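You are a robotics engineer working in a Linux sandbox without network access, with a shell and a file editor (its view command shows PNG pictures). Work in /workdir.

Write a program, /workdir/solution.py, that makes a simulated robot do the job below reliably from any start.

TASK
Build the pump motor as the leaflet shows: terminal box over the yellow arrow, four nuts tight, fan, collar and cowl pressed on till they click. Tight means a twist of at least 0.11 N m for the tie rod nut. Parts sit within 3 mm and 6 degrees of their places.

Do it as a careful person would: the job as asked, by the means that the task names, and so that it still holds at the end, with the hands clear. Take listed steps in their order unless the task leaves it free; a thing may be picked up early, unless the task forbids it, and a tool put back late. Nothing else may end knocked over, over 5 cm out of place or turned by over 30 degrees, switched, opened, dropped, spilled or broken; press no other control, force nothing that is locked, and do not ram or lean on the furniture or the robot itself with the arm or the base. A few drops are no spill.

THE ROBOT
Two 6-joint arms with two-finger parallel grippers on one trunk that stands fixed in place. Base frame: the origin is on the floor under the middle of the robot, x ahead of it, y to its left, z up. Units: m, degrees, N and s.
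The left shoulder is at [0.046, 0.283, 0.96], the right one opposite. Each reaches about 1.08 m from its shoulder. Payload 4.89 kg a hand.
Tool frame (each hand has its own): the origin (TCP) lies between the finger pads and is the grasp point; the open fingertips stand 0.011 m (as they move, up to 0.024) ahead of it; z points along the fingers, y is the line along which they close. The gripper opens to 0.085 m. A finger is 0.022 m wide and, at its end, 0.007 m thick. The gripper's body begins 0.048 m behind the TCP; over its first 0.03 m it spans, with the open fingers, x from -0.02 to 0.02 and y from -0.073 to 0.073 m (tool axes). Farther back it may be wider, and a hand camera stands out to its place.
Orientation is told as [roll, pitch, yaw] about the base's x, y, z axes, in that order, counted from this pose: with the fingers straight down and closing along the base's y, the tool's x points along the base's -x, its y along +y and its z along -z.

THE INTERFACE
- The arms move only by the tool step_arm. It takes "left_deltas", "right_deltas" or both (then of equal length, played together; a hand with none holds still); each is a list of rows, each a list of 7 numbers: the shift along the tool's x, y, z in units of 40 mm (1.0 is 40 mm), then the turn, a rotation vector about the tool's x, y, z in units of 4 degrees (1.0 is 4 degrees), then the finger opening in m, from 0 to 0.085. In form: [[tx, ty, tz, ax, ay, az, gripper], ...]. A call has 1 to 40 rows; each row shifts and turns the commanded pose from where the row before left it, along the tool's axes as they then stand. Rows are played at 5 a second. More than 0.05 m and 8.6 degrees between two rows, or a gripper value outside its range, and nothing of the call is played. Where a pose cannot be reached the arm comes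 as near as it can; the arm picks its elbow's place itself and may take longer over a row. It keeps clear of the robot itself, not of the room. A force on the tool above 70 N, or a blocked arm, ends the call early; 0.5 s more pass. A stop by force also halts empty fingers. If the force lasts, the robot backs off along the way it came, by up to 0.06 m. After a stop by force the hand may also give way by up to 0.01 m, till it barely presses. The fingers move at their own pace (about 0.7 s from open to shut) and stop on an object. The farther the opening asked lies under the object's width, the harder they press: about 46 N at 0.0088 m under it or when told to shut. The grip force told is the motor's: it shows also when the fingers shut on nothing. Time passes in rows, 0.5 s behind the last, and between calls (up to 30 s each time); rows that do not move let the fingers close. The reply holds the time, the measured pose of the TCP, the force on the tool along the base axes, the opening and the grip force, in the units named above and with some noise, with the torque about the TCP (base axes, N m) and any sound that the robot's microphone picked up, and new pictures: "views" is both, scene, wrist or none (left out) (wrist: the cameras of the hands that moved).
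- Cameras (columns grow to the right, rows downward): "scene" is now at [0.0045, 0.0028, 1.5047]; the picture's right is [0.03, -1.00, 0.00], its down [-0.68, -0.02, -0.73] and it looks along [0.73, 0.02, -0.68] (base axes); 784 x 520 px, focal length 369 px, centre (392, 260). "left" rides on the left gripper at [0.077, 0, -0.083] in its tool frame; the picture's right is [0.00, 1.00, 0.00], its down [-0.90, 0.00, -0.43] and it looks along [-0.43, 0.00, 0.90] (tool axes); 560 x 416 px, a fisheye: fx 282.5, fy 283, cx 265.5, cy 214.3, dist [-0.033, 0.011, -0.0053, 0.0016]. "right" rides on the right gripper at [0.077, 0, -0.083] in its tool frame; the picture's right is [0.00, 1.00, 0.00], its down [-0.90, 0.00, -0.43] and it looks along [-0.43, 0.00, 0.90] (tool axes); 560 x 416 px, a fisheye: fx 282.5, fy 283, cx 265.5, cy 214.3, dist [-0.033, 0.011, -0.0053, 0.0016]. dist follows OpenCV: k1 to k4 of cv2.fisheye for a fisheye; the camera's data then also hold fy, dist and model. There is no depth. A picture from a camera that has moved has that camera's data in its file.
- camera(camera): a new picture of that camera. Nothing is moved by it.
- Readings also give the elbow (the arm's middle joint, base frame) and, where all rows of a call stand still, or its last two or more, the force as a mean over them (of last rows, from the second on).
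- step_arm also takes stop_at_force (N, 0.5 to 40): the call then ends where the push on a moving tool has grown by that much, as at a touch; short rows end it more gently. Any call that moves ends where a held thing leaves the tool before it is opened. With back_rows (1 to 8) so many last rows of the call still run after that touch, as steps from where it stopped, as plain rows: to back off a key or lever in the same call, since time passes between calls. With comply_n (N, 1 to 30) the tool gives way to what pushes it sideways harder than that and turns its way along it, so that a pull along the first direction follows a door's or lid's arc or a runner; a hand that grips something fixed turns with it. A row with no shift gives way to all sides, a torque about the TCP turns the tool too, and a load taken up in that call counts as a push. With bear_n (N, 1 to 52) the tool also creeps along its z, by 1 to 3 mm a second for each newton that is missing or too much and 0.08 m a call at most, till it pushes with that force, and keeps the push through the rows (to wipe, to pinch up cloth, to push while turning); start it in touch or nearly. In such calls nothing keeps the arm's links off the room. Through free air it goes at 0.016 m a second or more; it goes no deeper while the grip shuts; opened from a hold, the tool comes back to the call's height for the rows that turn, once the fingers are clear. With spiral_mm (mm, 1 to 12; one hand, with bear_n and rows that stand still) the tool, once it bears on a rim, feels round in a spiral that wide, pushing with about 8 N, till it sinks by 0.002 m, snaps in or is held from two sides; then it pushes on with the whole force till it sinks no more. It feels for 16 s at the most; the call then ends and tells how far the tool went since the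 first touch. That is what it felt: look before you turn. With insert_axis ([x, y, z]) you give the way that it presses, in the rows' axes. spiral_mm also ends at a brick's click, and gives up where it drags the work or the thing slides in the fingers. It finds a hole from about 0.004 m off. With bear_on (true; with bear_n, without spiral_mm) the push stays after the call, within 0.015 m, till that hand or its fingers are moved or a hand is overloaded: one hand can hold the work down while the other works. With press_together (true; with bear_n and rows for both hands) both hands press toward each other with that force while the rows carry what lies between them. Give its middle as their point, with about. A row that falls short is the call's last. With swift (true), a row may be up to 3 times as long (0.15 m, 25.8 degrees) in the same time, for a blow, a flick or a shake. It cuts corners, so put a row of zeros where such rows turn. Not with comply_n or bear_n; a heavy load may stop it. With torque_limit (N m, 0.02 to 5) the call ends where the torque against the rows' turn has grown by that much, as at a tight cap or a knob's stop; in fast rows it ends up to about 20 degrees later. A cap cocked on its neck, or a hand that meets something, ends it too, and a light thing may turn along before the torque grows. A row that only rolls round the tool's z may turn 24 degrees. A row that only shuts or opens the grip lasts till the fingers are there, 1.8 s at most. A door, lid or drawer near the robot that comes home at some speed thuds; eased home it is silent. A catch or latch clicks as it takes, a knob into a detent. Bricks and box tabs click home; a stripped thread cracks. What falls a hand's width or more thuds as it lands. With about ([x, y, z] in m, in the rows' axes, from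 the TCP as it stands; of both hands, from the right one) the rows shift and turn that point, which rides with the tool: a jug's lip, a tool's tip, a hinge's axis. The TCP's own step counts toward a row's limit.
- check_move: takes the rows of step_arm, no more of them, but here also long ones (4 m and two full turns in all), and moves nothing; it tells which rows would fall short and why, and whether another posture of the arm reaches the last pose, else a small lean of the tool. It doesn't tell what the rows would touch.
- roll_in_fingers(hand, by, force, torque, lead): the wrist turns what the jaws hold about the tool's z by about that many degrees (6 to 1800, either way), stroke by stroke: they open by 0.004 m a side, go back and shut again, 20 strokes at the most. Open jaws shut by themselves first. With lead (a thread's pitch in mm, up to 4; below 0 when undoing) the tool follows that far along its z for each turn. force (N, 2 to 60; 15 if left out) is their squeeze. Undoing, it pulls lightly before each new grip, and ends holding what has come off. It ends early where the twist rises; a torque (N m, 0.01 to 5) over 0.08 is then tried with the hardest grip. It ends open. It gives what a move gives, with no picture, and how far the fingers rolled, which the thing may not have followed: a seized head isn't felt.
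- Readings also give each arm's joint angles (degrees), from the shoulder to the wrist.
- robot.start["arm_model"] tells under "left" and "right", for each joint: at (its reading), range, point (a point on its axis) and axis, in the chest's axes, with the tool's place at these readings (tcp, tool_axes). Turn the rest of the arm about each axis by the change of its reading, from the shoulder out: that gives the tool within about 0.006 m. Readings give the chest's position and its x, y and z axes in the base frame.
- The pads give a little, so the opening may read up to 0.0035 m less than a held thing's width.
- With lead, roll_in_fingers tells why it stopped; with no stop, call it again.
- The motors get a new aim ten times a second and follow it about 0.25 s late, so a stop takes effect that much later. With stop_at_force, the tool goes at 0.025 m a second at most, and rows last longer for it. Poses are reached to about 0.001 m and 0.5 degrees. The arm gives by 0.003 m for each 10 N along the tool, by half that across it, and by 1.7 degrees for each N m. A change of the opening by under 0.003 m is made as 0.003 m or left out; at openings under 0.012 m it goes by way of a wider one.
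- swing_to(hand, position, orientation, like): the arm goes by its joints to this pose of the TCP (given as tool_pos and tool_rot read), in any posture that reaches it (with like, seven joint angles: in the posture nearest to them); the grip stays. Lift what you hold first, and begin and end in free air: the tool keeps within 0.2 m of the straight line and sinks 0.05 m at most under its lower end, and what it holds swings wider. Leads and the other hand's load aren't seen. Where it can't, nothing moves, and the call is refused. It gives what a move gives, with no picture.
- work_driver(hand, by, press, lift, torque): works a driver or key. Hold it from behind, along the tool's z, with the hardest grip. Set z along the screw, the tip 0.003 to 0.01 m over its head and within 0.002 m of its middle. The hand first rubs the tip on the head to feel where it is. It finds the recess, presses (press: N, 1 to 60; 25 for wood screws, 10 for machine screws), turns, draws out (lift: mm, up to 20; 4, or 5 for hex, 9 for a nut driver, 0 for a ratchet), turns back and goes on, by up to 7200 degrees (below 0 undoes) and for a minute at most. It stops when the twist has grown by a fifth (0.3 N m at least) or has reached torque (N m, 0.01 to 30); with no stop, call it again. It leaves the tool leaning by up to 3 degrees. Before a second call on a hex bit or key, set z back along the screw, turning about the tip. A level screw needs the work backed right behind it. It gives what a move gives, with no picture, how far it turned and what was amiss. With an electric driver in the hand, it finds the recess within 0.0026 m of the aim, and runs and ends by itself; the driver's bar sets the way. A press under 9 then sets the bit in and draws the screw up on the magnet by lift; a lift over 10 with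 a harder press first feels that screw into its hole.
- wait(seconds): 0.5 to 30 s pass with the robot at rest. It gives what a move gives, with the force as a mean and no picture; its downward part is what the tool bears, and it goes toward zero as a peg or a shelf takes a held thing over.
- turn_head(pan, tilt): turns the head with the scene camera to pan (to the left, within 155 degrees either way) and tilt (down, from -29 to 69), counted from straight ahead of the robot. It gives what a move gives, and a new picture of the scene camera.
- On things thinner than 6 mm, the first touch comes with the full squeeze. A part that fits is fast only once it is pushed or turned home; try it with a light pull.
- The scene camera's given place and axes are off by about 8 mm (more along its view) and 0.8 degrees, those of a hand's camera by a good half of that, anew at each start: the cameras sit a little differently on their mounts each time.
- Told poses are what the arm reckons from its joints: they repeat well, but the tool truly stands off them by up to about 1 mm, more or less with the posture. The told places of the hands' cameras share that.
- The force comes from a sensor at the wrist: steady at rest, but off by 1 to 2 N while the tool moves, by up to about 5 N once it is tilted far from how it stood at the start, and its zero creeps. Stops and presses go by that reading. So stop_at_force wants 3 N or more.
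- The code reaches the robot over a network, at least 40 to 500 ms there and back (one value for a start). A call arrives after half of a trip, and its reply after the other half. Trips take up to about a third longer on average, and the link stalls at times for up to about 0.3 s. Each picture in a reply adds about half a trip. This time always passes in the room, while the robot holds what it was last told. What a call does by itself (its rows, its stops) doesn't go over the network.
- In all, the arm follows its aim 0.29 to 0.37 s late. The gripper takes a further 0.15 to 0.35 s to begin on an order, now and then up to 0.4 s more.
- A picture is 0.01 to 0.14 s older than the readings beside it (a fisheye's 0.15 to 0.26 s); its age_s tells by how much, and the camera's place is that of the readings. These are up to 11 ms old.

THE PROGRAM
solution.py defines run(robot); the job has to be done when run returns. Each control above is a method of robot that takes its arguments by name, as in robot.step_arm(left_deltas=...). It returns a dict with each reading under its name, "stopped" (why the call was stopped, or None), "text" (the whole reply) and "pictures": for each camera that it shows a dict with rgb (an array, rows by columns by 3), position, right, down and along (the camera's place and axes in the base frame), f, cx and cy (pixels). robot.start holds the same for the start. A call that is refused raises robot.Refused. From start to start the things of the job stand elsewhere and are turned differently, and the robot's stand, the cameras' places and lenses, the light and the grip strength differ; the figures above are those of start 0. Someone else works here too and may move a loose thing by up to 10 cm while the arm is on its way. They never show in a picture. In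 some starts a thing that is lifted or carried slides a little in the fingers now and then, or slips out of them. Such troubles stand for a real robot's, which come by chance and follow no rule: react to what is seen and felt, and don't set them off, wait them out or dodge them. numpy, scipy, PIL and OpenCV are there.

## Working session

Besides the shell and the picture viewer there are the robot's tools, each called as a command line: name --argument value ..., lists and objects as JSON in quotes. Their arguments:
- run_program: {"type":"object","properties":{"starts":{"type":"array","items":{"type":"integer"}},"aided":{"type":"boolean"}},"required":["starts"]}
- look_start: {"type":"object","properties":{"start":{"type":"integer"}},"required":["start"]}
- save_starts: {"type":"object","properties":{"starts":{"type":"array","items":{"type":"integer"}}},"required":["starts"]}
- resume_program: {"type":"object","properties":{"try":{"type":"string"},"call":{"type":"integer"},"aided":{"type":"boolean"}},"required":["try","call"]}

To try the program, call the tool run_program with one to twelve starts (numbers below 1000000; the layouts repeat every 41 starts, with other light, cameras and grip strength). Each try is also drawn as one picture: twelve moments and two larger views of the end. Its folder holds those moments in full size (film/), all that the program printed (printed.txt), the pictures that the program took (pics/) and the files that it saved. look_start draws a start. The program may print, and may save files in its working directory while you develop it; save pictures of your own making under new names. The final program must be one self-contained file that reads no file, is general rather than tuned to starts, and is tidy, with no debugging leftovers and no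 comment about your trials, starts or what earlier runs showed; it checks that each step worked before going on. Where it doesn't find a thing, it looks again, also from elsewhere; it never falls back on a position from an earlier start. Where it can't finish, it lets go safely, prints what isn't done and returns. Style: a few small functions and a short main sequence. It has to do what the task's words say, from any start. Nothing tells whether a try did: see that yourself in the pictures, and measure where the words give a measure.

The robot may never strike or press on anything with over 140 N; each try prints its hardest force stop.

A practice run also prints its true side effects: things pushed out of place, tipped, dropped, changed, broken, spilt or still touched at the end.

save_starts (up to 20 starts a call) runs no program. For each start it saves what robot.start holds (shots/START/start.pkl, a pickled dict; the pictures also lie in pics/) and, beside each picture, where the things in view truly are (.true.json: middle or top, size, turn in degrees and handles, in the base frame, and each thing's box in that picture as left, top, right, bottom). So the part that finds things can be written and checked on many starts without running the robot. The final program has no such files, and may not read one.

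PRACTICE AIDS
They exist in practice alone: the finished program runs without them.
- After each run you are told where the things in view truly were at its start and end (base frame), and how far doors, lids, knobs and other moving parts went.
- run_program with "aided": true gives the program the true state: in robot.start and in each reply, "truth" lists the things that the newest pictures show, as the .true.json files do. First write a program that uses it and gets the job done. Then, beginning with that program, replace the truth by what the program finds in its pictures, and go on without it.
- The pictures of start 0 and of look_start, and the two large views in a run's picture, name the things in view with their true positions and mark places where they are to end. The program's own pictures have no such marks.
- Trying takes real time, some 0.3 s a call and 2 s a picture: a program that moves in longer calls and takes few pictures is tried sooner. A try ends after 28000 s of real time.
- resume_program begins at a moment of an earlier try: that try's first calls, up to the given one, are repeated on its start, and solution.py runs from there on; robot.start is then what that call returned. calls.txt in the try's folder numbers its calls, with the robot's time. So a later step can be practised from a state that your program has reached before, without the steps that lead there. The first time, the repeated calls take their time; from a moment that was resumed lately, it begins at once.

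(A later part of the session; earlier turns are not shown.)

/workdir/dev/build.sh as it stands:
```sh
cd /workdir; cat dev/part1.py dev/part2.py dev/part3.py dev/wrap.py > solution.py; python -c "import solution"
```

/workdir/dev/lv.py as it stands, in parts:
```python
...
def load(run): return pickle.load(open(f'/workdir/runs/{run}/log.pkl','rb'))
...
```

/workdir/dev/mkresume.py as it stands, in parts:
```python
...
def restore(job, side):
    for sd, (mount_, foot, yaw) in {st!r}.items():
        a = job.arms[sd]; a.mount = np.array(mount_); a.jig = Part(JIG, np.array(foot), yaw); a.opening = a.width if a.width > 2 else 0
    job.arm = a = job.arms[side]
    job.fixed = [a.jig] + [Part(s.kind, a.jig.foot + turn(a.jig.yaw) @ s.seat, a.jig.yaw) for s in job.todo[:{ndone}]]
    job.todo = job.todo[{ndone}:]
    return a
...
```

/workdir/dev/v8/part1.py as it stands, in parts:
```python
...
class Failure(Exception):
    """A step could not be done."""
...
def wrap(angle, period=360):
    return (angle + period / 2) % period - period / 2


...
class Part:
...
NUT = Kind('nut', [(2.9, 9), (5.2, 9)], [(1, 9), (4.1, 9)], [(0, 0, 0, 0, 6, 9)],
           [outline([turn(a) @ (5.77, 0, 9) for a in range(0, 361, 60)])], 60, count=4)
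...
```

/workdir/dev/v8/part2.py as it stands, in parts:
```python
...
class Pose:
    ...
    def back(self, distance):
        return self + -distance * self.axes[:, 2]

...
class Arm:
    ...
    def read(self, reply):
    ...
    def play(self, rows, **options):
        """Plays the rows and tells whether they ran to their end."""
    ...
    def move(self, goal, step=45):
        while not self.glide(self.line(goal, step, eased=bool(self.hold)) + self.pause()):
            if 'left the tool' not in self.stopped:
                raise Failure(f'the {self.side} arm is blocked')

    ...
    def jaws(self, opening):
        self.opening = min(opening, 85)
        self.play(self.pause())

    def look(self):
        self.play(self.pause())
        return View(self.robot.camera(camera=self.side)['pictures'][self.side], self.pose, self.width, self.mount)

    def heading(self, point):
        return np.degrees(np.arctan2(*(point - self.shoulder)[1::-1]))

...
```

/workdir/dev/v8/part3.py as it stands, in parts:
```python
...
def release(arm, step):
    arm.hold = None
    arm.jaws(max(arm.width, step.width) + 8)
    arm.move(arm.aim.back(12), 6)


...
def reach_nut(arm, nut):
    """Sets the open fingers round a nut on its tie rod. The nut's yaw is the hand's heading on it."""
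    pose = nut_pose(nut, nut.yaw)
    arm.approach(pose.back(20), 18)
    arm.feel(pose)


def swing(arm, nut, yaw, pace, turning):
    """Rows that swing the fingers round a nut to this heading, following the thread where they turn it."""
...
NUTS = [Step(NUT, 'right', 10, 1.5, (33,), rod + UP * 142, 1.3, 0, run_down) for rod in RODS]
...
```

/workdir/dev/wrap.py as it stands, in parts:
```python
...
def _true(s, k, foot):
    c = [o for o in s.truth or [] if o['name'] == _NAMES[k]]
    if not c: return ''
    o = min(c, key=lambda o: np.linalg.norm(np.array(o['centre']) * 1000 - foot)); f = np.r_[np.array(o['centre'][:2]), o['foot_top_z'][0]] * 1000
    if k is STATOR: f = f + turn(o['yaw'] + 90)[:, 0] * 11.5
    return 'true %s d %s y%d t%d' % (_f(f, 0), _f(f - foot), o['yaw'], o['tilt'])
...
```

run_program --starts '[67,68,69,70,71,72,73,74,75,76,77,78]'

```text
start 67: the program ran to its end; ended at 1650 s after 807 calls; force stops 0; side effects: none; picture: runs/064_start67/film.png
truly, at the start (base frame, m): wave washer middle [0.73, 0.37, 0.755], turned -90.0 degrees; orange-sealed bearing middle [0.795, 0.187, 0.745], turned -78.0 degrees; orange-sealed bearing middle [0.742, 0.273, 0.745], turned -85.0 degrees; motor rotor middle [0.87, 0.24, 0.825], turned -90.0 degrees; upright stator housing middle [0.912, -0.1, 0.778], turned -103.0 degrees; rear end shield middle [0.988, 0.314, 0.749], turned -95.0 degrees; tie rod nut middle [0.737, -0.115, 0.745], turned -41.0 degrees; tie rod nut middle [0.675, -0.14, 0.745], turned -38.0 degrees; tie rod nut middle [0.613, -0.133, 0.745], turned -16.0 degrees; cooling fan middle [0.808, -0.266, 0.751], turned -91.0 degrees; fan collar middle [0.644, -0.284, 0.744], turned -98.0 degrees; fan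 cowl middle [1.004, -0.316, 0.765], turned -94.0 degrees; nut driver middle [0.631, 0.114, 0.755], turned -84.0 degrees
truly, at the end (base frame, m): upright stator housing middle [0.838, 0.039, 0.83], turned -88.0 degrees; rear end shield middle [0.85, 0.04, 0.873], turned -89.0 degrees; tie rod nut middle [0.811, 0.079, 0.881], turned -39.0 degrees; fan cowl middle [0.85, 0.04, 0.898], turned -70.0 degrees; nut driver middle [0.631, 0.114, 0.755], turned -84.0 degrees
Done: the motor is built.

start 68: the program ran to its end; ended at 1569 s after 837 calls; force stops 0; side effects: none; picture: runs/064_start68/film.png
truly, at the start (base frame, m): wave washer middle [0.73, 0.37, 0.755], turned -90.0 degrees; orange-sealed bearing middle [0.757, 0.2, 0.745], turned -81.0 degrees; orange-sealed bearing middle [0.678, 0.221, 0.745], turned -69.0 degrees; motor rotor middle [0.87, 0.24, 0.825], turned -90.0 degrees; upright stator housing middle [0.955, -0.108, 0.778], turned -91.0 degrees; rear end shield middle [0.904, 0.395, 0.749], turned -95.0 degrees; tie rod nut middle [0.667, -0.152, 0.745], turned -104.0 degrees; tie rod nut middle [0.706, -0.155, 0.745], turned -34.0 degrees; cooling fan middle [0.885, -0.379, 0.751], turned -77.0 degrees; fan collar middle [0.819, -0.222, 0.744], turned -106.0 degrees; fan cowl middle [1.023, -0.239, 0.765], turned -102.0 degrees; nut driver middle [0.685, 0.025, 0.755], turned -87.0 degrees
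truly, at the end (base frame, m): upright stator housing middle [0.837, 0.039, 0.83], turned -87.0 degrees; rear end shield middle [0.849, 0.04, 0.873], turned -90.0 degrees; tie rod nut middle [0.811, 0.079, 0.88], turned -115.0 degrees; fan cowl middle [0.849, 0.04, 0.898], turned -82.0 degrees
Done: the motor is built.

start 69: the program ran to its end; ended at 1608 s after 797 calls; force stops 0; side effects: none; picture: runs/064_start69/film.png
truly, at the start (base frame, m): wave washer middle [0.73, 0.37, 0.755], turned -90.0 degrees; orange-sealed bearing middle [0.8, 0.142, 0.745], turned -73.0 degrees; orange-sealed bearing middle [0.762, 0.281, 0.745], turned -108.0 degrees; motor rotor middle [0.87, 0.24, 0.825], turned -90.0 degrees; upright stator housing middle [0.854, -0.151, 0.778], turned -102.0 degrees; rear end shield middle [0.893, 0.423, 0.749], turned -115.0 degrees; tie rod nut middle [0.748, -0.033, 0.745], turned -46.0 degrees; tie rod nut middle [0.671, -0.144, 0.745], turned -32.0 degrees; tie rod nut middle [0.738, -0.228, 0.745], turned -58.0 degrees; cooling fan middle [0.861, -0.378, 0.751], turned -67.0 degrees; fan collar middle [0.799, -0.29, 0.744], turned -85.0 degrees; fan cowl middle [1.004, -0.217, 0.765], turned -94.0 degrees; nut driver middle [0.666, 0.11, 0.755], turned -83.0 degrees
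truly, at the end (base frame, m): upright stator housing middle [0.838, 0.04, 0.83], turned -90.0 degrees; rear end shield middle [0.849, 0.04, 0.873], turned -90.0 degrees; tie rod nut middle [0.811, 0.079, 0.881], turned -161.0 degrees; fan cowl middle [0.849, 0.04, 0.898], turned -76.0 degrees; nut driver middle [0.666, 0.11, 0.755], turned -83.0 degrees
Done: the motor is built.

start 70: the program ran to its end; ended at 1561 s after 821 calls; force stops 0; side effects: none; picture: runs/064_start70/film.png
truly, at the start (base frame, m): wave washer middle [0.73, 0.37, 0.755], turned -90.0 degrees; orange-sealed bearing middle [0.807, 0.28, 0.745], turned -107.0 degrees; orange-sealed bearing middle [0.7, 0.233, 0.745], turned -53.0 degrees; motor rotor middle [0.87, 0.24, 0.825], turned -90.0 degrees; upright stator housing middle [0.842, -0.112, 0.778], turned -105.0 degrees; rear end shield middle [0.989, 0.323, 0.749], turned -119.0 degrees; cooling fan middle [0.896, -0.265, 0.751], turned -103.0 degrees; fan collar middle [0.806, -0.289, 0.744], turned -127.0 degrees; fan cowl middle [1.032, -0.187, 0.765], turned -83.0 degrees; nut driver middle [0.664, 0.057, 0.755], turned -70.0 degrees
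truly, at the end (base frame, m): upright stator housing middle [0.838, 0.04, 0.83], turned -91.0 degrees; rear end shield middle [0.85, 0.04, 0.873], turned -90.0 degrees; tie rod nut middle [0.811, 0.079, 0.881], turned -43.0 degrees; fan cowl middle [0.85, 0.04, 0.898], turned -66.0 degrees; nut driver middle [0.664, 0.057, 0.755], turned -70.0 degrees
Done: the motor is built.

start 71: the program ran to its end; ended at 1997 s after 963 calls; force stops 0; side effects: none; picture: runs/064_start71/film.png
truly, at the start (base frame, m): wave washer middle [0.73, 0.37, 0.755], turned -90.0 degrees; orange-sealed bearing middle [0.789, 0.256, 0.745], turned -58.0 degrees; orange-sealed bearing middle [0.669, 0.168, 0.745], turned -80.0 degrees; motor rotor middle [0.87, 0.24, 0.825], turned -90.0 degrees; upright stator housing middle [0.948, -0.12, 0.778], turned -82.0 degrees; rear end shield middle [0.979, 0.365, 0.749], turned -53.0 degrees; tie rod nut middle [0.696, -0.009, 0.745], turned -112.0 degrees; tie rod nut middle [0.814, -0.143, 0.745], turned -88.0 degrees; tie rod nut middle [0.752, -0.203, 0.745], turned -66.0 degrees; tie rod nut middle [0.673, -0.234, 0.745], turned -83.0 degrees; cooling fan middle [0.809, -0.325, 0.751], turned -91.0 degrees; fan collar middle [0.848, -0.226, 0.744], turned -53.0 degrees; fan cowl middle [1.013, -0.339, 0.765], turned -73.0 degrees
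truly, at the end (base frame, m): upright stator housing middle [0.838, 0.04, 0.83], turned -90.0 degrees; rear end shield middle [0.85, 0.04, 0.873], turned -91.0 degrees; tie rod nut middle [0.811, 0.079, 0.881], turned -39.0 degrees; fan cowl middle [0.85, 0.04, 0.898], turned -44.0 degrees; nut driver middle [0.637, -0.017, 0.755], turned -81.0 degrees
Looking again: the cowl slipped out.
Done: the motor is built.

start 72: the program ran to its end; ended at 1724 s after 906 calls; force stops 0; side effects: none; picture: runs/064_start72/film.png
truly, at the start (base frame, m): wave washer middle [0.73, 0.37, 0.755], turned -90.0 degrees; orange-sealed bearing middle [0.785, 0.193, 0.745], turned -103.0 degrees; orange-sealed bearing middle [0.727, 0.307, 0.745], turned -90.0 degrees; motor rotor middle [0.87, 0.24, 0.825], turned -90.0 degrees; upright stator housing middle [0.955, -0.102, 0.778], turned -83.0 degrees; rear end shield middle [0.828, 0.404, 0.749], turned -104.0 degrees; tie rod nut middle [0.772, -0.082, 0.745], turned -61.0 degrees; tie rod nut middle [0.811, -0.091, 0.745], turned -63.0 degrees; tie rod nut middle [0.744, -0.076, 0.745], turned -89.0 degrees; tie rod nut middle [0.746, -0.138, 0.745], turned -66.0 degrees; cooling fan middle [0.85, -0.29, 0.751], turned -61.0 degrees; fan collar middle [0.696, -0.225, 0.744], turned -66.0 degrees; fan cowl middle [1.017, -0.282, 0.765], turned -107.0 degrees
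truly, at the end (base frame, m): upright stator housing middle [0.838, 0.04, 0.83], turned -90.0 degrees; rear end shield middle [0.85, 0.04, 0.873], turned -90.0 degrees; tie rod nut middle [0.811, 0.079, 0.881], turned -102.0 degrees; fan cowl middle [0.85, 0.04, 0.898], turned -85.0 degrees; nut driver middle [0.658, 0.025, 0.755], turned -81.0 degrees
Done: the motor is built.

start 73: the program ran to its end; ended at 1810 s after 898 calls; force stops 0; side effects: none; picture: runs/064_start73/film.png
truly, at the start (base frame, m): wave washer middle [0.73, 0.37, 0.755], turned -90.0 degrees; orange-sealed bearing middle [0.74, 0.229, 0.745], turned -67.0 degrees; orange-sealed bearing middle [0.701, 0.305, 0.745], turned -54.0 degrees; motor rotor middle [0.87, 0.24, 0.825], turned -90.0 degrees; upright stator housing middle [0.961, -0.149, 0.778], turned -99.0 degrees; rear end shield middle [0.971, 0.335, 0.749], turned -105.0 degrees; tie rod nut middle [0.681, -0.27, 0.745], turned -14.0 degrees; cooling fan middle [0.856, -0.291, 0.751], turned -82.0 degrees; fan collar middle [0.697, -0.325, 0.744], turned -91.0 degrees; fan cowl middle [1.008, -0.287, 0.765], turned -79.0 degrees; nut driver middle [0.677, -0.056, 0.755], turned -91.0 degrees
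truly, at the end (base frame, m): upright stator housing middle [0.838, 0.039, 0.83], turned -91.0 degrees; rear end shield middle [0.85, 0.04, 0.873], turned -90.0 degrees; tie rod nut middle [0.811, 0.079, 0.881], turned -41.0 degrees; fan cowl middle [0.85, 0.04, 0.898], turned -57.0 degrees; nut driver middle [0.677, -0.056, 0.755], turned -91.0 degrees
Looking again: the stator housing slipped out.
Done: the motor is built.

start 74: the program ran to its end; ended at 1456 s after 862 calls; force stops 0; side effects: none; picture: runs/064_start74/film.png
truly, at the start (base frame, m): wave washer middle [0.73, 0.37, 0.755], turned -90.0 degrees; orange-sealed bearing middle [0.71, 0.215, 0.745], turned -97.0 degrees; orange-sealed bearing middle [0.795, 0.196, 0.745], turned -116.0 degrees; motor rotor middle [0.87, 0.24, 0.825], turned -90.0 degrees; upright stator housing middle [0.923, -0.16, 0.778], turned -93.0 degrees; rear end shield middle [0.931, 0.392, 0.749], turned -98.0 degrees; tie rod nut middle [0.679, -0.192, 0.745], turned -53.0 degrees; tie rod nut middle [0.628, -0.15, 0.745], turned -27.0 degrees; cooling fan middle [0.817, -0.312, 0.751], turned -84.0 degrees; fan collar middle [0.87, -0.384, 0.744], turned -104.0 degrees; fan cowl middle [1.01, -0.295, 0.765], turned -80.0 degrees; nut driver middle [0.638, 0.041, 0.755], turned -90.0 degrees
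truly, at the end (base frame, m): upright stator housing middle [0.838, 0.04, 0.83], turned -90.0 degrees; rear end shield middle [0.85, 0.04, 0.873], turned -91.0 degrees; tie rod nut middle [0.811, 0.079, 0.881], turned -101.0 degrees; fan cowl middle [0.85, 0.04, 0.898], turned -31.0 degrees; nut driver middle [0.638, 0.041, 0.755], turned -90.0 degrees
Looking again: the bearing slipped out.
Looking again: the cowl slipped out.
Done: the motor is built.

start 75: the program ran to its end; ended at 1464 s after 818 calls; force stops 0; side effects: none; picture: runs/064_start75/film.png
truly, at the start (base frame, m): wave washer middle [0.73, 0.37, 0.755], turned -90.0 degrees; orange-sealed bearing middle [0.726, 0.22, 0.745], turned -87.0 degrees; orange-sealed bearing middle [0.705, 0.308, 0.745], turned -54.0 degrees; motor rotor middle [0.87, 0.24, 0.825], turned -90.0 degrees; upright stator housing middle [0.946, -0.102, 0.778], turned -64.0 degrees; rear end shield middle [0.833, 0.348, 0.749], turned -91.0 degrees; tie rod nut middle [0.699, -0.124, 0.745], turned -94.0 degrees; tie rod nut middle [0.701, -0.158, 0.745], turned -40.0 degrees; tie rod nut middle [0.654, -0.13, 0.745], turned -39.0 degrees; tie rod nut middle [0.783, -0.217, 0.745], turned -22.0 degrees; cooling fan middle [0.838, -0.366, 0.751], turned -57.0 degrees; fan collar middle [0.715, -0.259, 0.744], turned -58.0 degrees; fan cowl middle [0.998, -0.333, 0.765], turned -84.0 degrees; nut driver middle [0.717, 0.03, 0.755], turned -96.0 degrees
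truly, at the end (base frame, m): upright stator housing middle [0.838, 0.04, 0.83], turned -91.0 degrees; rear end shield middle [0.85, 0.04, 0.873], turned -90.0 degrees; tie rod nut middle [0.811, 0.079, 0.881], turned -39.0 degrees; fan cowl middle [0.85, 0.04, 0.898], turned -59.0 degrees
Looking again: the fan slipped out.
Done: the motor is built.

start 76: the program ran to its end; ended at 1587 s after 881 calls; force stops 0; side effects: none; picture: runs/064_start76/film.png
truly, at the start (base frame, m): wave washer middle [0.73, 0.37, 0.755], turned -90.0 degrees; orange-sealed bearing middle [0.736, 0.158, 0.745], turned -68.0 degrees; orange-sealed bearing middle [0.668, 0.208, 0.745], turned -93.0 degrees; motor rotor middle [0.87, 0.24, 0.825], turned -90.0 degrees; upright stator housing middle [0.973, -0.154, 0.778], turned -109.0 degrees; rear end shield middle [0.898, 0.416, 0.749], turned -106.0 degrees; tie rod nut middle [0.806, -0.057, 0.745], turned -82.0 degrees; tie rod nut middle [0.862, -0.153, 0.745], turned -116.0 degrees; tie rod nut middle [0.815, -0.118, 0.745], turned -72.0 degrees; tie rod nut middle [0.797, -0.166, 0.745], turned -77.0 degrees; cooling fan middle [0.821, -0.352, 0.751], turned -69.0 degrees; fan collar middle [0.616, -0.224, 0.744], turned -112.0 degrees; fan cowl middle [1.0, -0.322, 0.765], turned -94.0 degrees; nut driver middle [0.663, -0.029, 0.755], turned -84.0 degrees
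truly, at the end (base frame, m): upright stator housing middle [0.838, 0.04, 0.83], turned -90.0 degrees; rear end shield middle [0.85, 0.04, 0.873], turned -91.0 degrees; tie rod nut middle [0.811, 0.079, 0.881], turned -105.0 degrees; tie rod nut middle [0.811, 0.001, 0.881], turned -107.0 degrees; fan cowl middle [0.85, 0.04, 0.898], turned -72.0 degrees; nut driver middle [0.663, -0.029, 0.755], turned -84.0 degrees
Done: the motor is built.

start 77: the program ran to its end; ended at 2043 s after 1071 calls; force stops 0; side effects: none; picture: runs/064_start77/film.png
truly, at the start (base frame, m): wave washer middle [0.73, 0.37, 0.755], turned -90.0 degrees; orange-sealed bearing middle [0.8, 0.263, 0.745], turned -106.0 degrees; orange-sealed bearing middle [0.723, 0.249, 0.745], turned -81.0 degrees; motor rotor middle [0.87, 0.24, 0.825], turned -90.0 degrees; upright stator housing middle [0.873, -0.09, 0.778], turned -108.0 degrees; rear end shield middle [0.838, 0.376, 0.749], turned -99.0 degrees; tie rod nut middle [0.618, -0.223, 0.745], turned -54.0 degrees; cooling fan middle [0.904, -0.308, 0.751], turned -96.0 degrees; fan collar middle [0.85, -0.236, 0.744], turned -93.0 degrees; fan cowl middle [1.029, -0.302, 0.765], turned -75.0 degrees; nut driver middle [0.648, -0.05, 0.755], turned -82.0 degrees
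truly, at the end (base frame, m): upright stator housing middle [0.838, 0.04, 0.83], turned -90.0 degrees; rear end shield middle [0.85, 0.041, 0.873], turned -90.0 degrees; tie rod nut middle [0.811, 0.079, 0.881], turned -101.0 degrees; fan cowl middle [0.85, 0.041, 0.898], turned -51.0 degrees; nut driver middle [0.648, -0.05, 0.755], turned -82.0 degrees
Done: the motor is built.

start 78: the program ran to its end; ended at 1608 s after 806 calls; force stops 0; side effects: none; picture: runs/064_start78/film.png
truly, at the start (base frame, m): wave washer middle [0.73, 0.37, 0.755], turned -90.0 degrees; orange-sealed bearing middle [0.787, 0.212, 0.745], turned -102.0 degrees; orange-sealed bearing middle [0.771, 0.301, 0.745], turned -114.0 degrees; motor rotor middle [0.87, 0.24, 0.825], turned -90.0 degrees; upright stator housing middle [0.941, -0.173, 0.778], turned -92.0 degrees; rear end shield middle [0.902, 0.425, 0.749], turned -105.0 degrees; tie rod nut middle [0.648, -0.13, 0.745], turned -82.0 degrees; cooling fan middle [0.839, -0.307, 0.751], turned -87.0 degrees; fan collar middle [0.623, -0.301, 0.744], turned -88.0 degrees; fan cowl middle [1.031, -0.311, 0.765], turned -122.0 degrees; nut driver middle [0.692, 0.02, 0.755], turned -59.0 degrees
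truly, at the end (base frame, m): upright stator housing middle [0.838, 0.04, 0.83], turned -90.0 degrees; rear end shield middle [0.849, 0.04, 0.873], turned -90.0 degrees; tie rod nut middle [0.811, 0.079, 0.881], turned -164.0 degrees; fan cowl middle [0.849, 0.04, 0.898], turned -98.0 degrees
Done: the motor is built.
```

```bash
cd /workdir; ls runs/064_start77 runs/064_start77/film; ls runs/064_start77/pics | wc -l; head -5 runs/064_start77/calls.txt | cut -c1-250; for r in runs/064_*; do echo $r $(ls $r/pics/*.png | wc -l) $(grep -c . $r/calls.txt) $(grep -o -i 'thud\|snap\|crack\|click' $r/calls.txt | sort | uniq -c | tr '\n' ' '); done; ls runs/064_start77/pics | grep png | tr '\n' ' '
```

```text
runs/064_start77:
calls.txt
film
film.png
pics
printed.txt
solution.py

runs/064_start77/film:
00_0s.png
01_58s.png
02_120s.png
03_194s.png
04_304s.png
05_471s.png
06_731s.png
07_907s.png
08_1117s.png
09_1374s.png
10_1691s.png
11_2043s.png
100
1 1.6 s step_arm
2 4.2 s step_arm
3 5.4 s step_arm
4 5.8 s camera
5 8.2 s step_arm
runs/064_start67 50 807
runs/064_start68 50 837
runs/064_start69 50 797
runs/064_start70 50 821
runs/064_start71 68 963
runs/064_start72 65 906
runs/064_start73 62 898
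runs/064_start74 62 862
runs/064_start75 56 818
runs/064_start76 56 881
runs/064_start77 50 1071
runs/064_start78 50 806
000_left.png 000_right.png 000_scene.png 005_right.png 008_right.png 012_right.png 016_right.png 020_right.png 024_right.png 027_right.png 031_right.png 035_right.png 038_right.png 044_left.png 048_left.png 052_left.png 055_left.png 059_left.png 063_left.png 066_left.png 070_left.png 074_left.png 077_left.png 084_left.png 088_left.png 1059_right.png 1062_right.png 107_left.png 1088_right.png 1091_right.png 1115_right.png 1118_right.png 114_left.png 118_left.png 162_left.png 165_left.png 191_right.png 194_right.png 218_left.png 221_left.png 245_left.png 249_left.png 289_right.png 293_right.png 336_right.png 339_right.png 388_right.png 391_right.png 433_right.png 436_right.png 
```

View /workdir/runs/064_start77/film.png

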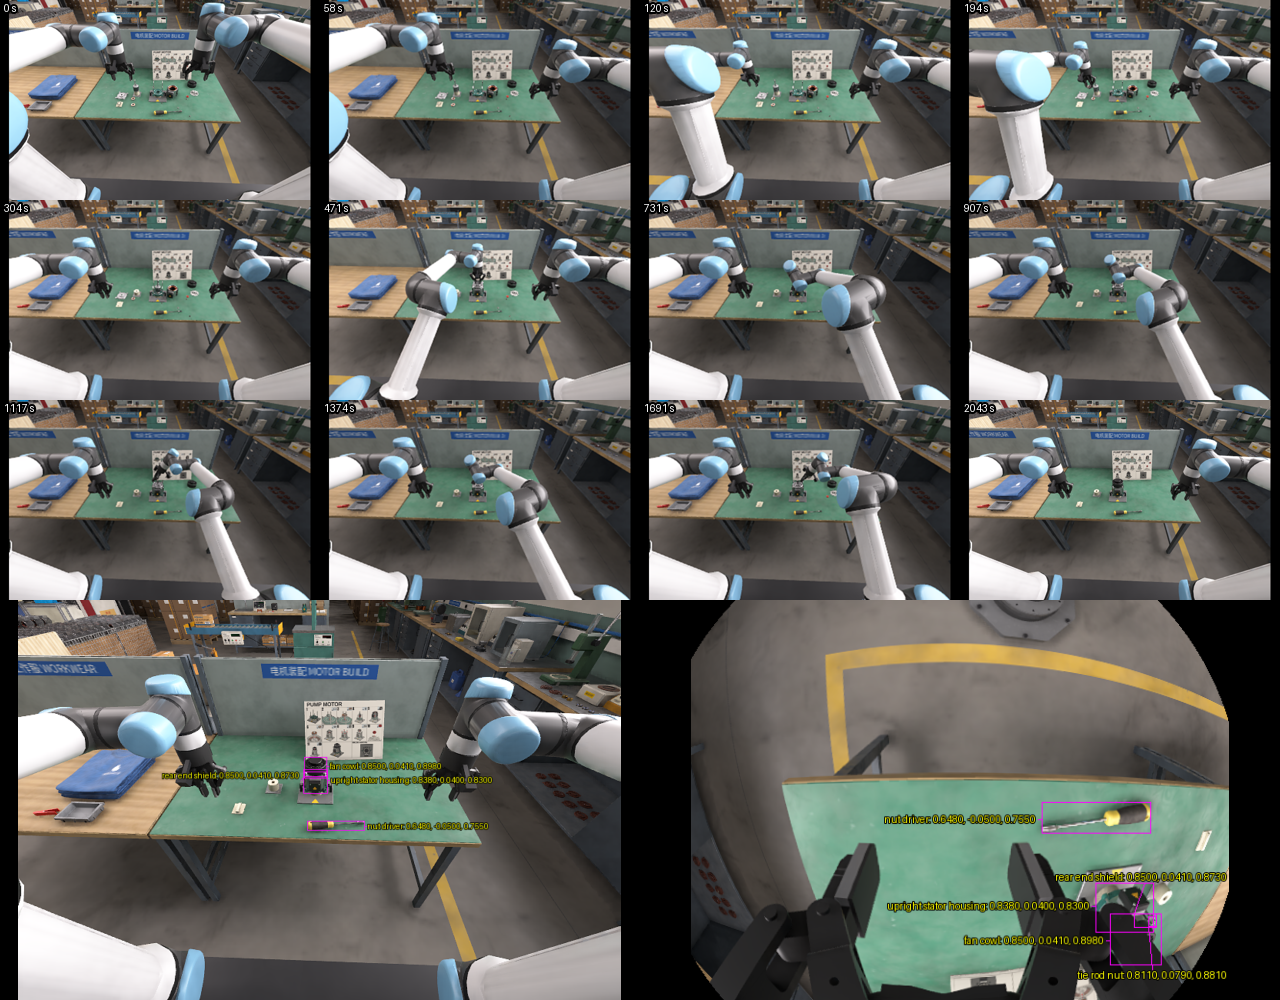

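```bash
cd /workdir; python - <<'E'
import glob,itertools
for r in sorted(glob.glob('runs/064_*')):
    L=[l.split() for l in open(r+'/calls.txt')]
    names=[l[3] for l in L]
    groups=[(k,len(list(g))) for k,g in itertools.groupby(names)]
    first=next(i for i,(k,n) in enumerate(groups) if k=='wait')
    steps=[n for k,n in groups[first:] if k=='step_arm' and n>1]
    nw=names.count('wait')//8
    print(r[-2:],nw,steps[:nw-1])
E
grep -n "" runs/064_start77/printed.txt | head
```

```text
67 12 [13, 27, 10, 27, 11, 27, 11, 9, 9, 8, 8]
68 13 [16, 27, 12, 6, 27, 14, 27, 14, 8, 10, 8, 8]
69 12 [14, 27, 11, 27, 11, 27, 11, 8, 9, 9, 9]
70 12 [14, 18, 23, 18, 20, 18, 20, 9, 8, 9, 9]
71 13 [13, 7, 27, 11, 27, 11, 27, 11, 9, 8, 8, 8]
72 12 [14, 18, 21, 18, 20, 18, 20, 8, 8, 9, 9]
73 12 [14, 27, 11, 27, 11, 27, 11, 8, 9, 9, 9]
74 12 [13, 27, 11, 27, 11, 27, 11, 9, 9, 9, 9]
75 12 [13, 18, 19, 27, 10, 18, 20, 8, 9, 9, 8]
76 12 [14, 27, 11, 27, 11, 27, 12, 8, 9, 9, 8]
77 29 [14, 7, 6, 7, 6, 27, 12, 6, 27, 12, 27, 12, 6, 9, 6, 7, 9, 6, 7, 8, 9, 6, 7, 7, 6, 7, 6, 7]
78 12 [16, 27, 11, 27, 11, 27, 11, 9, 9, 9, 9]
1:Done: the motor is built.
```

```bash
cd /workdir; cp solution.py dev/v8/solution_b.py; sh dev/build.sh; cat dev/mkresume.py
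```

```text
"""python mkresume.py RUN CALL NDONE BODYFILE : dev solution that takes the arms' state from a log"""
import sys, pickle, subprocess, numpy as np
run, call, ndone, body = sys.argv[1], int(sys.argv[2]), int(sys.argv[3]), open(sys.argv[4]).read()
L = pickle.load(open(f'/workdir/runs/{run}/log.pkl', 'rb'))
st = {}
for e in L:
    if e['n'] <= call and e['state']['jig']: st[e['side']] = (e['state']['mount'].tolist(), e['state']['jig'][0].tolist(), float(e['state']['jig'][1]))
subprocess.run('sh /workdir/dev/build.sh', shell=True)
open('/workdir/solution.py', 'a').write(f'''
def restore(job, side):
    for sd, (mount_, foot, yaw) in {st!r}.items():
        a = job.arms[sd]; a.mount = np.array(mount_); a.jig = Part(JIG, np.array(foot), yaw); a.opening = a.width if a.width > 2 else 0
    job.arm = a = job.arms[side]
    job.fixed = [a.jig] + [Part(s.kind, a.jig.foot + turn(a.jig.yaw) @ s.seat, a.jig.yaw) for s in job.todo[:{ndone}]]
    job.todo = job.todo[{ndone}:]
    return a
''' + body)
```

run_program --starts '[77]' --aided true

```text
start 77: the program ran to its end; ended at 1818 s after 922 calls; force stops 0; side effects: none; picture: runs/065_start77/film.png
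truly, at the start (base frame, m): wave washer middle [0.73, 0.37, 0.755], turned -90.0 degrees; orange-sealed bearing middle [0.8, 0.263, 0.745], turned -106.0 degrees; orange-sealed bearing middle [0.723, 0.249, 0.745], turned -81.0 degrees; motor rotor middle [0.87, 0.24, 0.825], turned -90.0 degrees; upright stator housing middle [0.873, -0.09, 0.778], turned -108.0 degrees; rear end shield middle [0.838, 0.376, 0.749], turned -99.0 degrees; tie rod nut middle [0.618, -0.223, 0.745], turned -54.0 degrees; cooling fan middle [0.904, -0.308, 0.751], turned -96.0 degrees; fan collar middle [0.85, -0.236, 0.744], turned -93.0 degrees; fan cowl middle [1.029, -0.302, 0.765], turned -75.0 degrees; nut driver middle [0.648, -0.05, 0.755], turned -82.0 degrees
truly, at the end (base frame, m): upright stator housing middle [0.838, 0.041, 0.83], turned -90.0 degrees; rear end shield middle [0.85, 0.041, 0.873], turned -90.0 degrees; tie rod nut middle [0.811, 0.079, 0.881], turned -97.0 degrees; fan cowl middle [0.85, 0.041, 0.898], turned -52.0 degrees; nut driver middle [0.648, -0.05, 0.755], turned -82.0 degrees
Done: the motor is built.
```

```bash
cd /workdir; cut -c1-230 runs/065_start77/notes.txt | grep -v 'STOP\|lowered\|gripped'; echo; for r in runs/060_*; do echo ${r#runs/} $(grep -o 'twist [-0-9.]* True' $r/notes.txt | awk '{printf "%s ", $2}'); done
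```

```text
31 43 jig [850.1  39.8 740.9] -0.3   w85.1 F(-0 1 -0)
31 43 survey sta(884 -94 740 -19) cow(1029 -303 739 0) fan(904 -309 741 0) col(851 -236 740 0) nut(816 -222 740 6) nut(756 0 741 1) nut(618 -223 740 6) nut(704 -137 741 16)   w85.1 F(-0 1 -0)
63 98 jig [850.3  39.9 740.2] 0.1   w85.1 F(-1 0 -0)
63 98 survey rea(838 375 740 -9) rot(870 240 743 0) bea(801 263 739 0) bea(723 249 739 0) wav(730 370 753 0)   w85.1 F(-1 0 -0)
86 161 washer [0. 0. 0.] 0.90   w42.6 F(-0 -1 -0)
107 209 pushed False bearin true (851 40 790) d (0.2 -0.1 0.9) y-67 t0 togo (0.0 0.0 -0.1) w35.0 F(-4 1 16)
123 240 pushed False bearin true (850 40 784) d (-0.7 1.0 -9.0) y-67 t0 togo (-0.1 -0.4 -0.2) w14.8 F(-10 3 45)
124 242 pressed bearin true (850 40 784) d (-0.7 0.8 -9.1) y-67 t0 togo (0.3 -0.6 -0.1) w14.4 F(-1 -0 4)
147 287 pushed False rotor true (850 40 758) d (0.4 -0.3 0.4) y-78 t1 togo (-0.8 0.3 -0.6) w11.8 F(-2 0 10)
172 341 pushed False stator true (848 41 791) d (-2.0 0.6 -2.1) y-90 t1 togo (-0.8 0.5 -0.8) w40.3 F(-1 0 5)
198 398 pushed False bearin true (851 40 866) d (0.3 0.1 0.8) y-94 t0 togo (0.3 0.2 -0.8) w35.0 F(-2 2 18)
222 448 pushed False rear e true (850 40 864) d (-0.7 -0.5 0.4) y-90 t0 togo (0.5 0.3 -0.6) w45.6 F(-2 2 15)
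238 475 pushed False rear e true (850 40 864) d (0.7 -0.1 -11.8) y-90 t0 togo (-0.4 0.2 1.1) w23.6 F(-6 2 44)
240 479 pressed rear e true (850 40 864) d (-0.4 0.3 -12.0) y-90 t0 togo (0.6 -0.3 0.0) w24.3 F(-1 -0 -0)
287 628 stroke [888.5  79.1 876.7] true (889 79 876) d (0.5 -0.1 -0.7) y31 t0   w9.9 F(2 -0 2)
329 760 stroke [811.2   1.4 876.7] true (811 1 876) d (-0.2 -0.4 -0.7) y90 t0   w9.9 F(-2 -1 -0)
371 893 stroke [888.8   1.  876.7] true (889 1 876) d (0.2 -0.0 -0.7) y87 t0   w9.9 F(-1 1 -0)
413 1024 stroke [811.1  79.  876.7] true (811 79 876) d (-0.1 -0.0 -0.7) y34 t0   w9.9 F(-1 -0 0)
450 1078 twist 0.00 False yaw -28 true (811 79 876) d (-77.5 -0.1 -0.4) y34 t0 9.9 -1 -1 -1 -1 -1 -1 -1 -1 -1 -1 -1 -1 -1 -1 -1 -1 -1 -1 -1 -1  w17.9 F(-0 0 0)
473 1115 twist 0.11 True yaw 58 true (811 79 876) d (-77.5 -0.1 -0.3) y34 t0 9.9 -1 -1 3 3 3 6 10  w17.5 F(1 -0 -1)
489 1138 twist 0.07 True yaw 55 true (811 79 876) d (-77.5 -0.1 -0.3) y34 t0 10.3 6 10  w17.9 F(0 -0 -0)
504 1160 twist 0.14 True yaw 58 true (811 79 876) d (-77.5 -0.1 -0.2) y34 t0 10.6 10  w17.5 F(-0 1 -1)
540 1209 twist 0.10 False yaw -30 true (811 79 876) d (-0.2 77.6 -0.4) y34 t0 9.9 -1 -1 -1 -1 -1 -1 -1 -1 -1 -1 -1 -1 -1 -1 -1 -1 -1 -1 -1 -1  w17.9 F(-1 1 0)
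561 1243 twist 0.11 True yaw 68 true (811 79 876) d (-0.2 77.6 -0.3) y34 t0 9.9 3 3 3 6 10  w17.9 F(1 0 -1)
576 1265 twist 0.14 True yaw 71 true (811 79 876) d (-0.2 77.6 -0.3) y34 t0 10.6 10  w17.9 F(1 -0 -1)
612 1314 twist 0.06 False yaw -33 true (811 79 876) d (-77.8 78.0 -0.4) y34 t0 9.9 -1 -1 -1 -1 -1 -1 -1 -1 -1 -1 -1 -1 -1 -1 -1 -1 -1 -1 -1 -1  w17.9 F(-1 0 0)
633 1348 twist 0.10 True yaw 65 true (811 79 876) d (-77.8 78.0 -0.3) y34 t0 9.9 3 3 3 6 10  w17.9 F(0 0 -1)
648 1370 twist 0.15 True yaw 68 true (811 79 876) d (-77.8 78.0 -0.3) y34 t0 10.6 10  w17.9 F(1 0 -1)
684 1418 twist 0.07 False yaw -26 true (811 79 876) d (-0.1 -0.0 -0.4) y-85 t0 9.9 -1 -1 -1 -1 -1 -1 -1 -1 -1 -1 -1 -1 -1 -1 -1 -1 -1 -1 -1 -1  w17.9 F(-0 0 0)
705 1452 twist 0.15 True yaw 72 true (811 79 876) d (-0.1 -0.0 -0.3) y-97 t0 9.9 3 3 3 6 10  w17.9 F(1 0 -0)
723 1480 twist 0.16 True yaw 55 true (811 79 876) d (-77.5 -0.1 -0.2) y-97 t0 10.3 6 10  w17.9 F(1 0 -1)
741 1508 twist 0.05 True yaw 68 true (811 79 876) d (-0.2 77.6 -0.3) y-97 t0 10.3 6 10  w17.9 F(1 0 -1)
756 1529 twist 0.12 True yaw 71 true (811 79 876) d (-0.2 77.6 -0.3) y-97 t0 10.6 10  w17.9 F(1 0 -1)
772 1552 twist 0.12 True yaw 68 true (811 79 876) d (-0.2 77.6 -0.2) y-97 t0 10.3 6 10  w17.9 F(1 0 -1)
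787 1576 twist 0.14 True yaw 71 true (811 79 876) d (-0.2 77.6 -0.2) y-97 t0 10.6 10  w17.9 F(1 0 -1)
805 1603 twist 0.11 True yaw 65 true (811 79 876) d (-77.8 78.0 -0.3) y-97 t0 10.3 6 10  w17.9 F(1 0 -0)
820 1625 twist 0.15 True yaw 68 true (811 79 876) d (-77.8 78.0 -0.3) y-97 t0 10.6 10  w17.9 F(1 0 0)
837 1651 twist 0.14 True yaw 75 true (811 79 876) d (-0.1 -0.0 -0.3) y-97 t0 10.6 10  w17.9 F(1 0 -0)
864 1703   HEARD snap
864 1703 pushed True fan true (851 40 886) d (0.2 -0.4 -0.1) y-73 t0 togo (-0.0 0.1 -1.2) w23.9 F(-1 1 34)
890 1753   HEARD snap
890 1753 pushed True collar true (851 41 908) d (0.7 0.8 -0.2) y-75 t0 togo (-0.1 0.5 -1.2) w22.0 F(-2 0 21)
917 1807   HEARD snap
917 1807 pushed True cowl true (850 41 873) d (0.9 0.5 -0.5) y-52 t0 togo (-1.6 -0.2 -2.6) w52.1 F(-7 -1 27)

060_start29 0.14 0.25 0.18 0.21 0.22 0.15 0.22 0.26
060_start48 0.19 0.19 0.22 0.28 0.26 0.25 0.23 0.17
060_start57 0.17 0.16 0.18 0.21 0.21 0.16 0.18 0.17
060_start58 0.15 0.24 0.15 0.17 0.19 0.19 0.11 0.19 0.18
060_start59 0.20 0.16 0.18 0.16 0.23 0.18 0.20 0.18
060_start60 0.20 0.24 0.22 0.25 0.28 0.19 0.26 0.19
060_start61 0.14 0.16 0.16 0.17 0.20 0.11 0.15 0.17 0.23
060_start62
060_start63
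060_start64 0.15 0.19 0.17 0.18 0.17 0.23 0.18 0.18
060_start65 0.18 0.25 0.24 0.24 0.22 0.22 0.25 0.23
060_start66 0.16 0.29 0.28 0.21 0.27 0.26 0.32 0.19
```

```bash
cd /workdir; grep -n "stroke" runs/065_start77/notes.txt | tail -1; sed -n 410,418p runs/065_start77/calls.txt; cat > dev/body.py <<'E'
def raw(arm, nut, n):
    out = []
    for _ in range(n):
        r = arm.robot.wait(seconds=0.5); arm.read(r)
        out.append([arm.torque[2] + np.cross(arm.pose.at - nut.foot, arm.force)[2] / 1000, arm.torque[2], arm.width, r['right_finger_force']])
    return np.array(out)
def build(job):
    arm = restore(job, 'right', ); s = arm.robot
    nut = Part(NUT, np.array([811.1, 79., 876.7]), 0); heading = arm.heading(nut.foot); nut.yaw = heading - 60
    release(arm, NUTS[0])
    for rnd in range(4):
        nut.yaw = heading + 30 + wrap(nut.yaw - heading - 30, 60)
        reach_nut(arm, nut)
        z = raw(arm, nut, 24); s.say('zero %.3f sd %.3f (raw sd %.3f)' % (z[:, 0].mean(), z[:, 0].std(), z[:, 1].std()))
        arm.jaws(0); y0 = nut.yaw
        if rnd == 0:
            arm.play(swing(arm, nut, heading - 30, 6, True))
        while nut.yaw > heading - 60:
            m = raw(arm, nut, 12); arm.look()
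            s.say('turned %d twist %.3f w %.2f grip %.1f' % (y0 - nut.yaw, m[:, 0].mean() - z[:, 0].mean(), m[:, 2].mean(), m[:, 3].mean()), _true(s, NUT, nut.foot))
            if m[:, 2].mean() > 11.15: nut.yaw += 15; break
            arm.play(swing(arm, nut, nut.yaw - (6 if rnd == 0 else 3), 6, True))
        arm.jaws(18); arm.move(arm.aim.back(20))
    raise Failure('end of test')
E
python dev/mkresume.py 065_start77 412 10 dev/body.py
```

```text
41:413 1024 stroke [811.1  79.  876.7] true (811 79 876) d (-0.1 -0.0 -0.7) y34 t0   w9.9 F(-1 -0 0)
410 1009.2 s step_arm
411 1014.6 s step_arm
412 1019.4 s step_arm
413 1024.5 s step_arm
414 1026.1 s step_arm
415 1028.0 s step_arm
416 1029.5 s step_arm
417 1033.7 s step_arm
418 1035.0 s step_arm
```

```bash
cd /workdir; sed -i '/release(arm, NUTS\[0\])/d' dev/body.py; python dev/mkresume.py 065_start77 415 10 dev/body.py
```

```text
(no output)
```

resume_program --try "065_start77" --call 415 --aided true

```text
start 77: the program ran to its end; ended at 2108 s after 812 calls; force stops 0; side effects: none; picture: runs/066_start77/film.png
truly, at the start (base frame, m): wave washer middle [0.73, 0.37, 0.755], turned -90.0 degrees; orange-sealed bearing middle [0.8, 0.263, 0.745], turned -106.0 degrees; orange-sealed bearing middle [0.723, 0.249, 0.745], turned -81.0 degrees; motor rotor middle [0.87, 0.24, 0.825], turned -90.0 degrees; upright stator housing middle [0.873, -0.09, 0.778], turned -108.0 degrees; rear end shield middle [0.838, 0.376, 0.749], turned -99.0 degrees; tie rod nut middle [0.618, -0.223, 0.745], turned -54.0 degrees; cooling fan middle [0.904, -0.308, 0.751], turned -96.0 degrees; fan collar middle [0.85, -0.236, 0.744], turned -93.0 degrees; fan cowl middle [1.029, -0.302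, 0.765], turned -75.0 degrees; nut driver middle [0.648, -0.05, 0.755], turned -82.0 degrees
truly, at the end (base frame, m): wave washer middle [0.85, 0.04, 0.783], turned -96.0 degrees; orange-sealed bearing middle [0.85, 0.04, 0.871], turned -95.0 degrees; orange-sealed bearing middle [0.85, 0.04, 0.789], turned -67.0 degrees; motor rotor middle [0.85, 0.04, 0.838], turned -78.0 degrees; upright stator housing middle [0.838, 0.041, 0.83], turned -90.0 degrees; rear end shield middle [0.849, 0.04, 0.874], turned -90.0 degrees; tie rod nut middle [0.811, 0.079, 0.88], turned -123.0 degrees; tie rod nut middle [0.811, 0.001, 0.881], turned 90.0 degrees; cooling fan middle [0.904, -0.308, 0.751], turned -96.0 degrees; fan collar middle [0.85, -0.236, 0.744], turned -93.0 degrees; fan cowl middle [1.029, -0.302, 0.765], turned -75.0 degrees; nut driver middle [0.648, -0.05, 0.755], turned -82.0 degrees
Not done: end of test. Still to fit: fan, collar, cowl
```

```bash
cd /workdir; cut -c1-200 runs/066_start77/notes.txt; python - <<'E'
import pickle
L=pickle.load(open('/workdir/runs/066_start77/log.pkl','rb'))
print([ [round(o['yaw'],1) for o in e['truth'] if o['name']=='tie rod nut' and o['centre'][1]>0.06 and o['centre'][0]<0.83] for e in L])
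print([o for o in L[-1]['truth'] if o['name']=='tie rod nut'][:1])
E
```

```text
27 1067 zero 0.026 sd 0.016 (raw sd 0.016)
43 1088 turned 30 twist -0.022 w 9.90 grip 44.7 true (811 79 876) d (-0.1 0.0 -0.6) y4 t0
58 1107 turned 36 twist -0.053 w 9.90 grip 44.8 true (811 79 876) d (-0.1 0.0 -0.6) y-2 t0
73 1127 turned 42 twist -0.002 w 9.90 grip 44.8 true (811 79 876) d (-0.1 0.0 -0.6) y-8 t0
88 1147 turned 48 twist -0.045 w 9.90 grip 44.8 true (811 79 876) d (-0.1 0.0 -0.6) y-14 t0
103 1166 turned 54 twist -0.005 w 9.90 grip 44.9 true (811 79 876) d (-0.1 0.0 -0.6) y-20 t0
133 1210 zero 0.031 sd 0.012 (raw sd 0.012)
148 1229 turned 0 twist 0.005 w 9.90 grip 44.7 true (811 79 876) d (-0.1 0.0 -0.5) y-26 t0
163 1249 turned 3 twist -0.050 w 9.90 grip 44.9 true (811 79 876) d (-0.1 0.0 -0.5) y-30 t0
178 1268 turned 6 twist -0.020 w 9.90 grip 44.9 true (811 79 876) d (-0.1 0.0 -0.5) y-32 t0
193 1288 turned 9 twist -0.024 w 9.90 grip 44.8 true (811 79 876) d (-0.1 0.0 -0.5) y-35 t0
208 1308 turned 12 twist 0.000 w 9.90 grip 44.9 true (811 79 876) d (-0.1 0.0 -0.5) y-39 t0
223 1327 turned 15 twist -0.013 w 9.90 grip 44.7 true (811 79 876) d (-0.1 0.0 -0.5) y-42 t0
238 1346 turned 18 twist -0.066 w 9.90 grip 44.9 true (811 79 876) d (-0.1 0.0 -0.5) y-45 t0
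253 1366 turned 21 twist -0.028 w 9.90 grip 44.8 true (811 79 876) d (-0.1 0.0 -0.5) y-48 t0
268 1386 turned 24 twist -0.067 w 9.90 grip 44.7 true (811 79 876) d (-0.1 0.0 -0.5) y-51 t0
283 1405 turned 27 twist -0.062 w 9.90 grip 44.7 true (811 79 876) d (-0.1 0.0 -0.5) y-54 t0
298 1425 turned 30 twist -0.058 w 9.90 grip 44.7 true (811 79 876) d (-0.1 0.0 -0.5) y-57 t0
313 1444 turned 33 twist -0.069 w 9.90 grip 44.7 true (811 79 876) d (-0.1 0.0 -0.4) y-60 t0
328 1464 turned 36 twist -0.057 w 9.90 grip 44.8 true (811 79 876) d (-0.1 0.0 -0.4) y-63 t0
343 1484 turned 39 twist -0.034 w 9.90 grip 44.8 true (811 79 876) d (-0.1 0.0 -0.4) y-66 t0
358 1503 turned 42 twist -0.046 w 9.90 grip 44.9 true (811 79 876) d (-0.1 0.0 -0.4) y-69 t0
373 1523 turned 45 twist -0.048 w 9.90 grip 44.8 true (811 79 876) d (-0.1 0.0 -0.4) y-72 t0
388 1542 turned 48 twist -0.032 w 9.90 grip 44.8 true (811 79 876) d (-0.1 0.0 -0.4) y-75 t0
403 1562 turned 51 twist -0.045 w 9.90 grip 44.9 true (811 79 876) d (-0.1 0.0 -0.4) y-78 t0
418 1581 turned 54 twist -0.043 w 9.90 grip 44.8 true (811 79 876) d (-0.1 0.0 -0.4) y-81 t0
433 1601 turned 57 twist -0.040 w 9.90 grip 44.8 true (811 79 876) d (-0.1 0.0 -0.4) y-84 t0
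463 1644 zero 0.004 sd 0.009 (raw sd 0.009)
478 1664 turned 0 twist 0.006 w 9.90 grip 44.8 true (811 79 876) d (-0.1 0.0 -0.4) y-86 t0
493 1683 turned 3 twist 0.076 w 9.90 grip 44.8 true (811 79 876) d (-0.1 0.0 -0.4) y-89 t0
508 1703 turned 6 twist 0.008 w 9.90 grip 44.8 true (811 79 876) d (-0.1 0.0 -0.4) y-91 t0
523 1722 turned 9 twist 0.021 w 9.90 grip 44.8 true (811 79 876) d (-0.1 0.0 -0.3) y-94 t0
538 1742 turned 12 twist 0.011 w 9.90 grip 44.8 true (811 79 876) d (-0.1 0.0 -0.3) y-96 t0
553 1761 turned 15 twist 0.041 w 9.90 grip 44.7 true (811 79 876) d (-0.1 0.0 -0.3) y-99 t0
568 1781 turned 18 twist 0.059 w 10.13 grip 44.7 true (811 79 876) d (-0.1 0.0 -0.3) y-102 t0
583 1800 turned 21 twist 0.078 w 10.30 grip 44.9 true (811 79 876) d (-0.1 0.0 -0.3) y-104 t0
598 1820 turned 24 twist 0.081 w 10.30 grip 44.7 true (811 79 876) d (-0.1 0.0 -0.3) y-106 t0
613 1839 turned 27 twist 0.088 w 10.30 grip 45.0 true (811 79 876) d (-0.1 0.0 -0.3) y-109 t0
628 1859 turned 30 twist 0.118 w 10.30 grip 44.9 true (811 79 876) d (-0.1 0.0 -0.3) y-112 t0
643 1878 turned 33 twist 0.122 w 10.30 grip 44.9 true (811 79 876) d (-0.1 0.0 -0.3) y-115 t0
658 1898 turned 36 twist 0.137 w 10.30 grip 44.8 true (811 79 876) d (-0.1 0.0 -0.3) y-117 t0
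673 1918 turned 39 twist 0.160 w 10.30 grip 44.7 true (811 79 876) d (-0.1 0.0 -0.3) y-119 t0
688 1937 turned 42 twist 0.169 w 10.55 grip 44.8 true (811 79 876) d (-0.1 0.0 -0.3) y-120 t0
703 1957 turned 45 twist 0.138 w 10.60 grip 44.8 true (811 79 876) d (-0.1 0.0 -0.2) y-122 t0
718 1976 turned 48 twist 0.163 w 10.60 grip 44.8 true (811 79 876) d (-0.1 0.0 -0.2) y-122 t0
733 1996 turned 51 twist 0.158 w 11.00 grip 44.9 true (811 79 876) d (-0.1 0.0 -0.2) y-123 t0
748 2016 turned 54 twist 0.158 w 11.00 grip 44.8 true (811 79 876) d (-0.1 0.0 -0.2) y-123 t0
763 2035 turned 57 twist 0.131 w 11.00 grip 44.9 true (811 79 876) d (-0.1 0.0 -0.2) y-123 t0
793 2079 zero 0.001 sd 0.011 (raw sd 0.011)
808 2099 turned 0 twist 0.059 w 11.80 grip 44.8 true (811 79 876) d (-0.1 0.0 -0.2) y-123 t0
[[4.0], [-2.0], [-8.0], [-14.0], [-20.0], [-26.0], [-30.0], [-32.0], [-35.0], [-39.0], [-42.0], [-45.0], [-48.0], [-51.0], [-54.0], [-57.0], [-60.0], [-63.0], [-66.0], [-69.0], [-72.0], [-75.0], [-78.0], [-81.0], [-84.0], [-86.0], [-89.0], [-91.0], [-94.0], [-96.0], [-99.0], [-102.0], [-104.0], [-106.0], [-109.0], [-112.0], [-115.0], [-117.0], [-119.0], [-120.0], [-122.0], [-122.0], [-123.0], [-123.0], [-123.0], [-123.0]]
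[{'name': 'tie rod nut', 'centre': [0.811, 0.079, 0.88], 'size': [0.012, 0.01, 0.009], 'yaw': -123.0, 'tilt': 0, 'foot_top_z': [0.876, 0.885]}]
```

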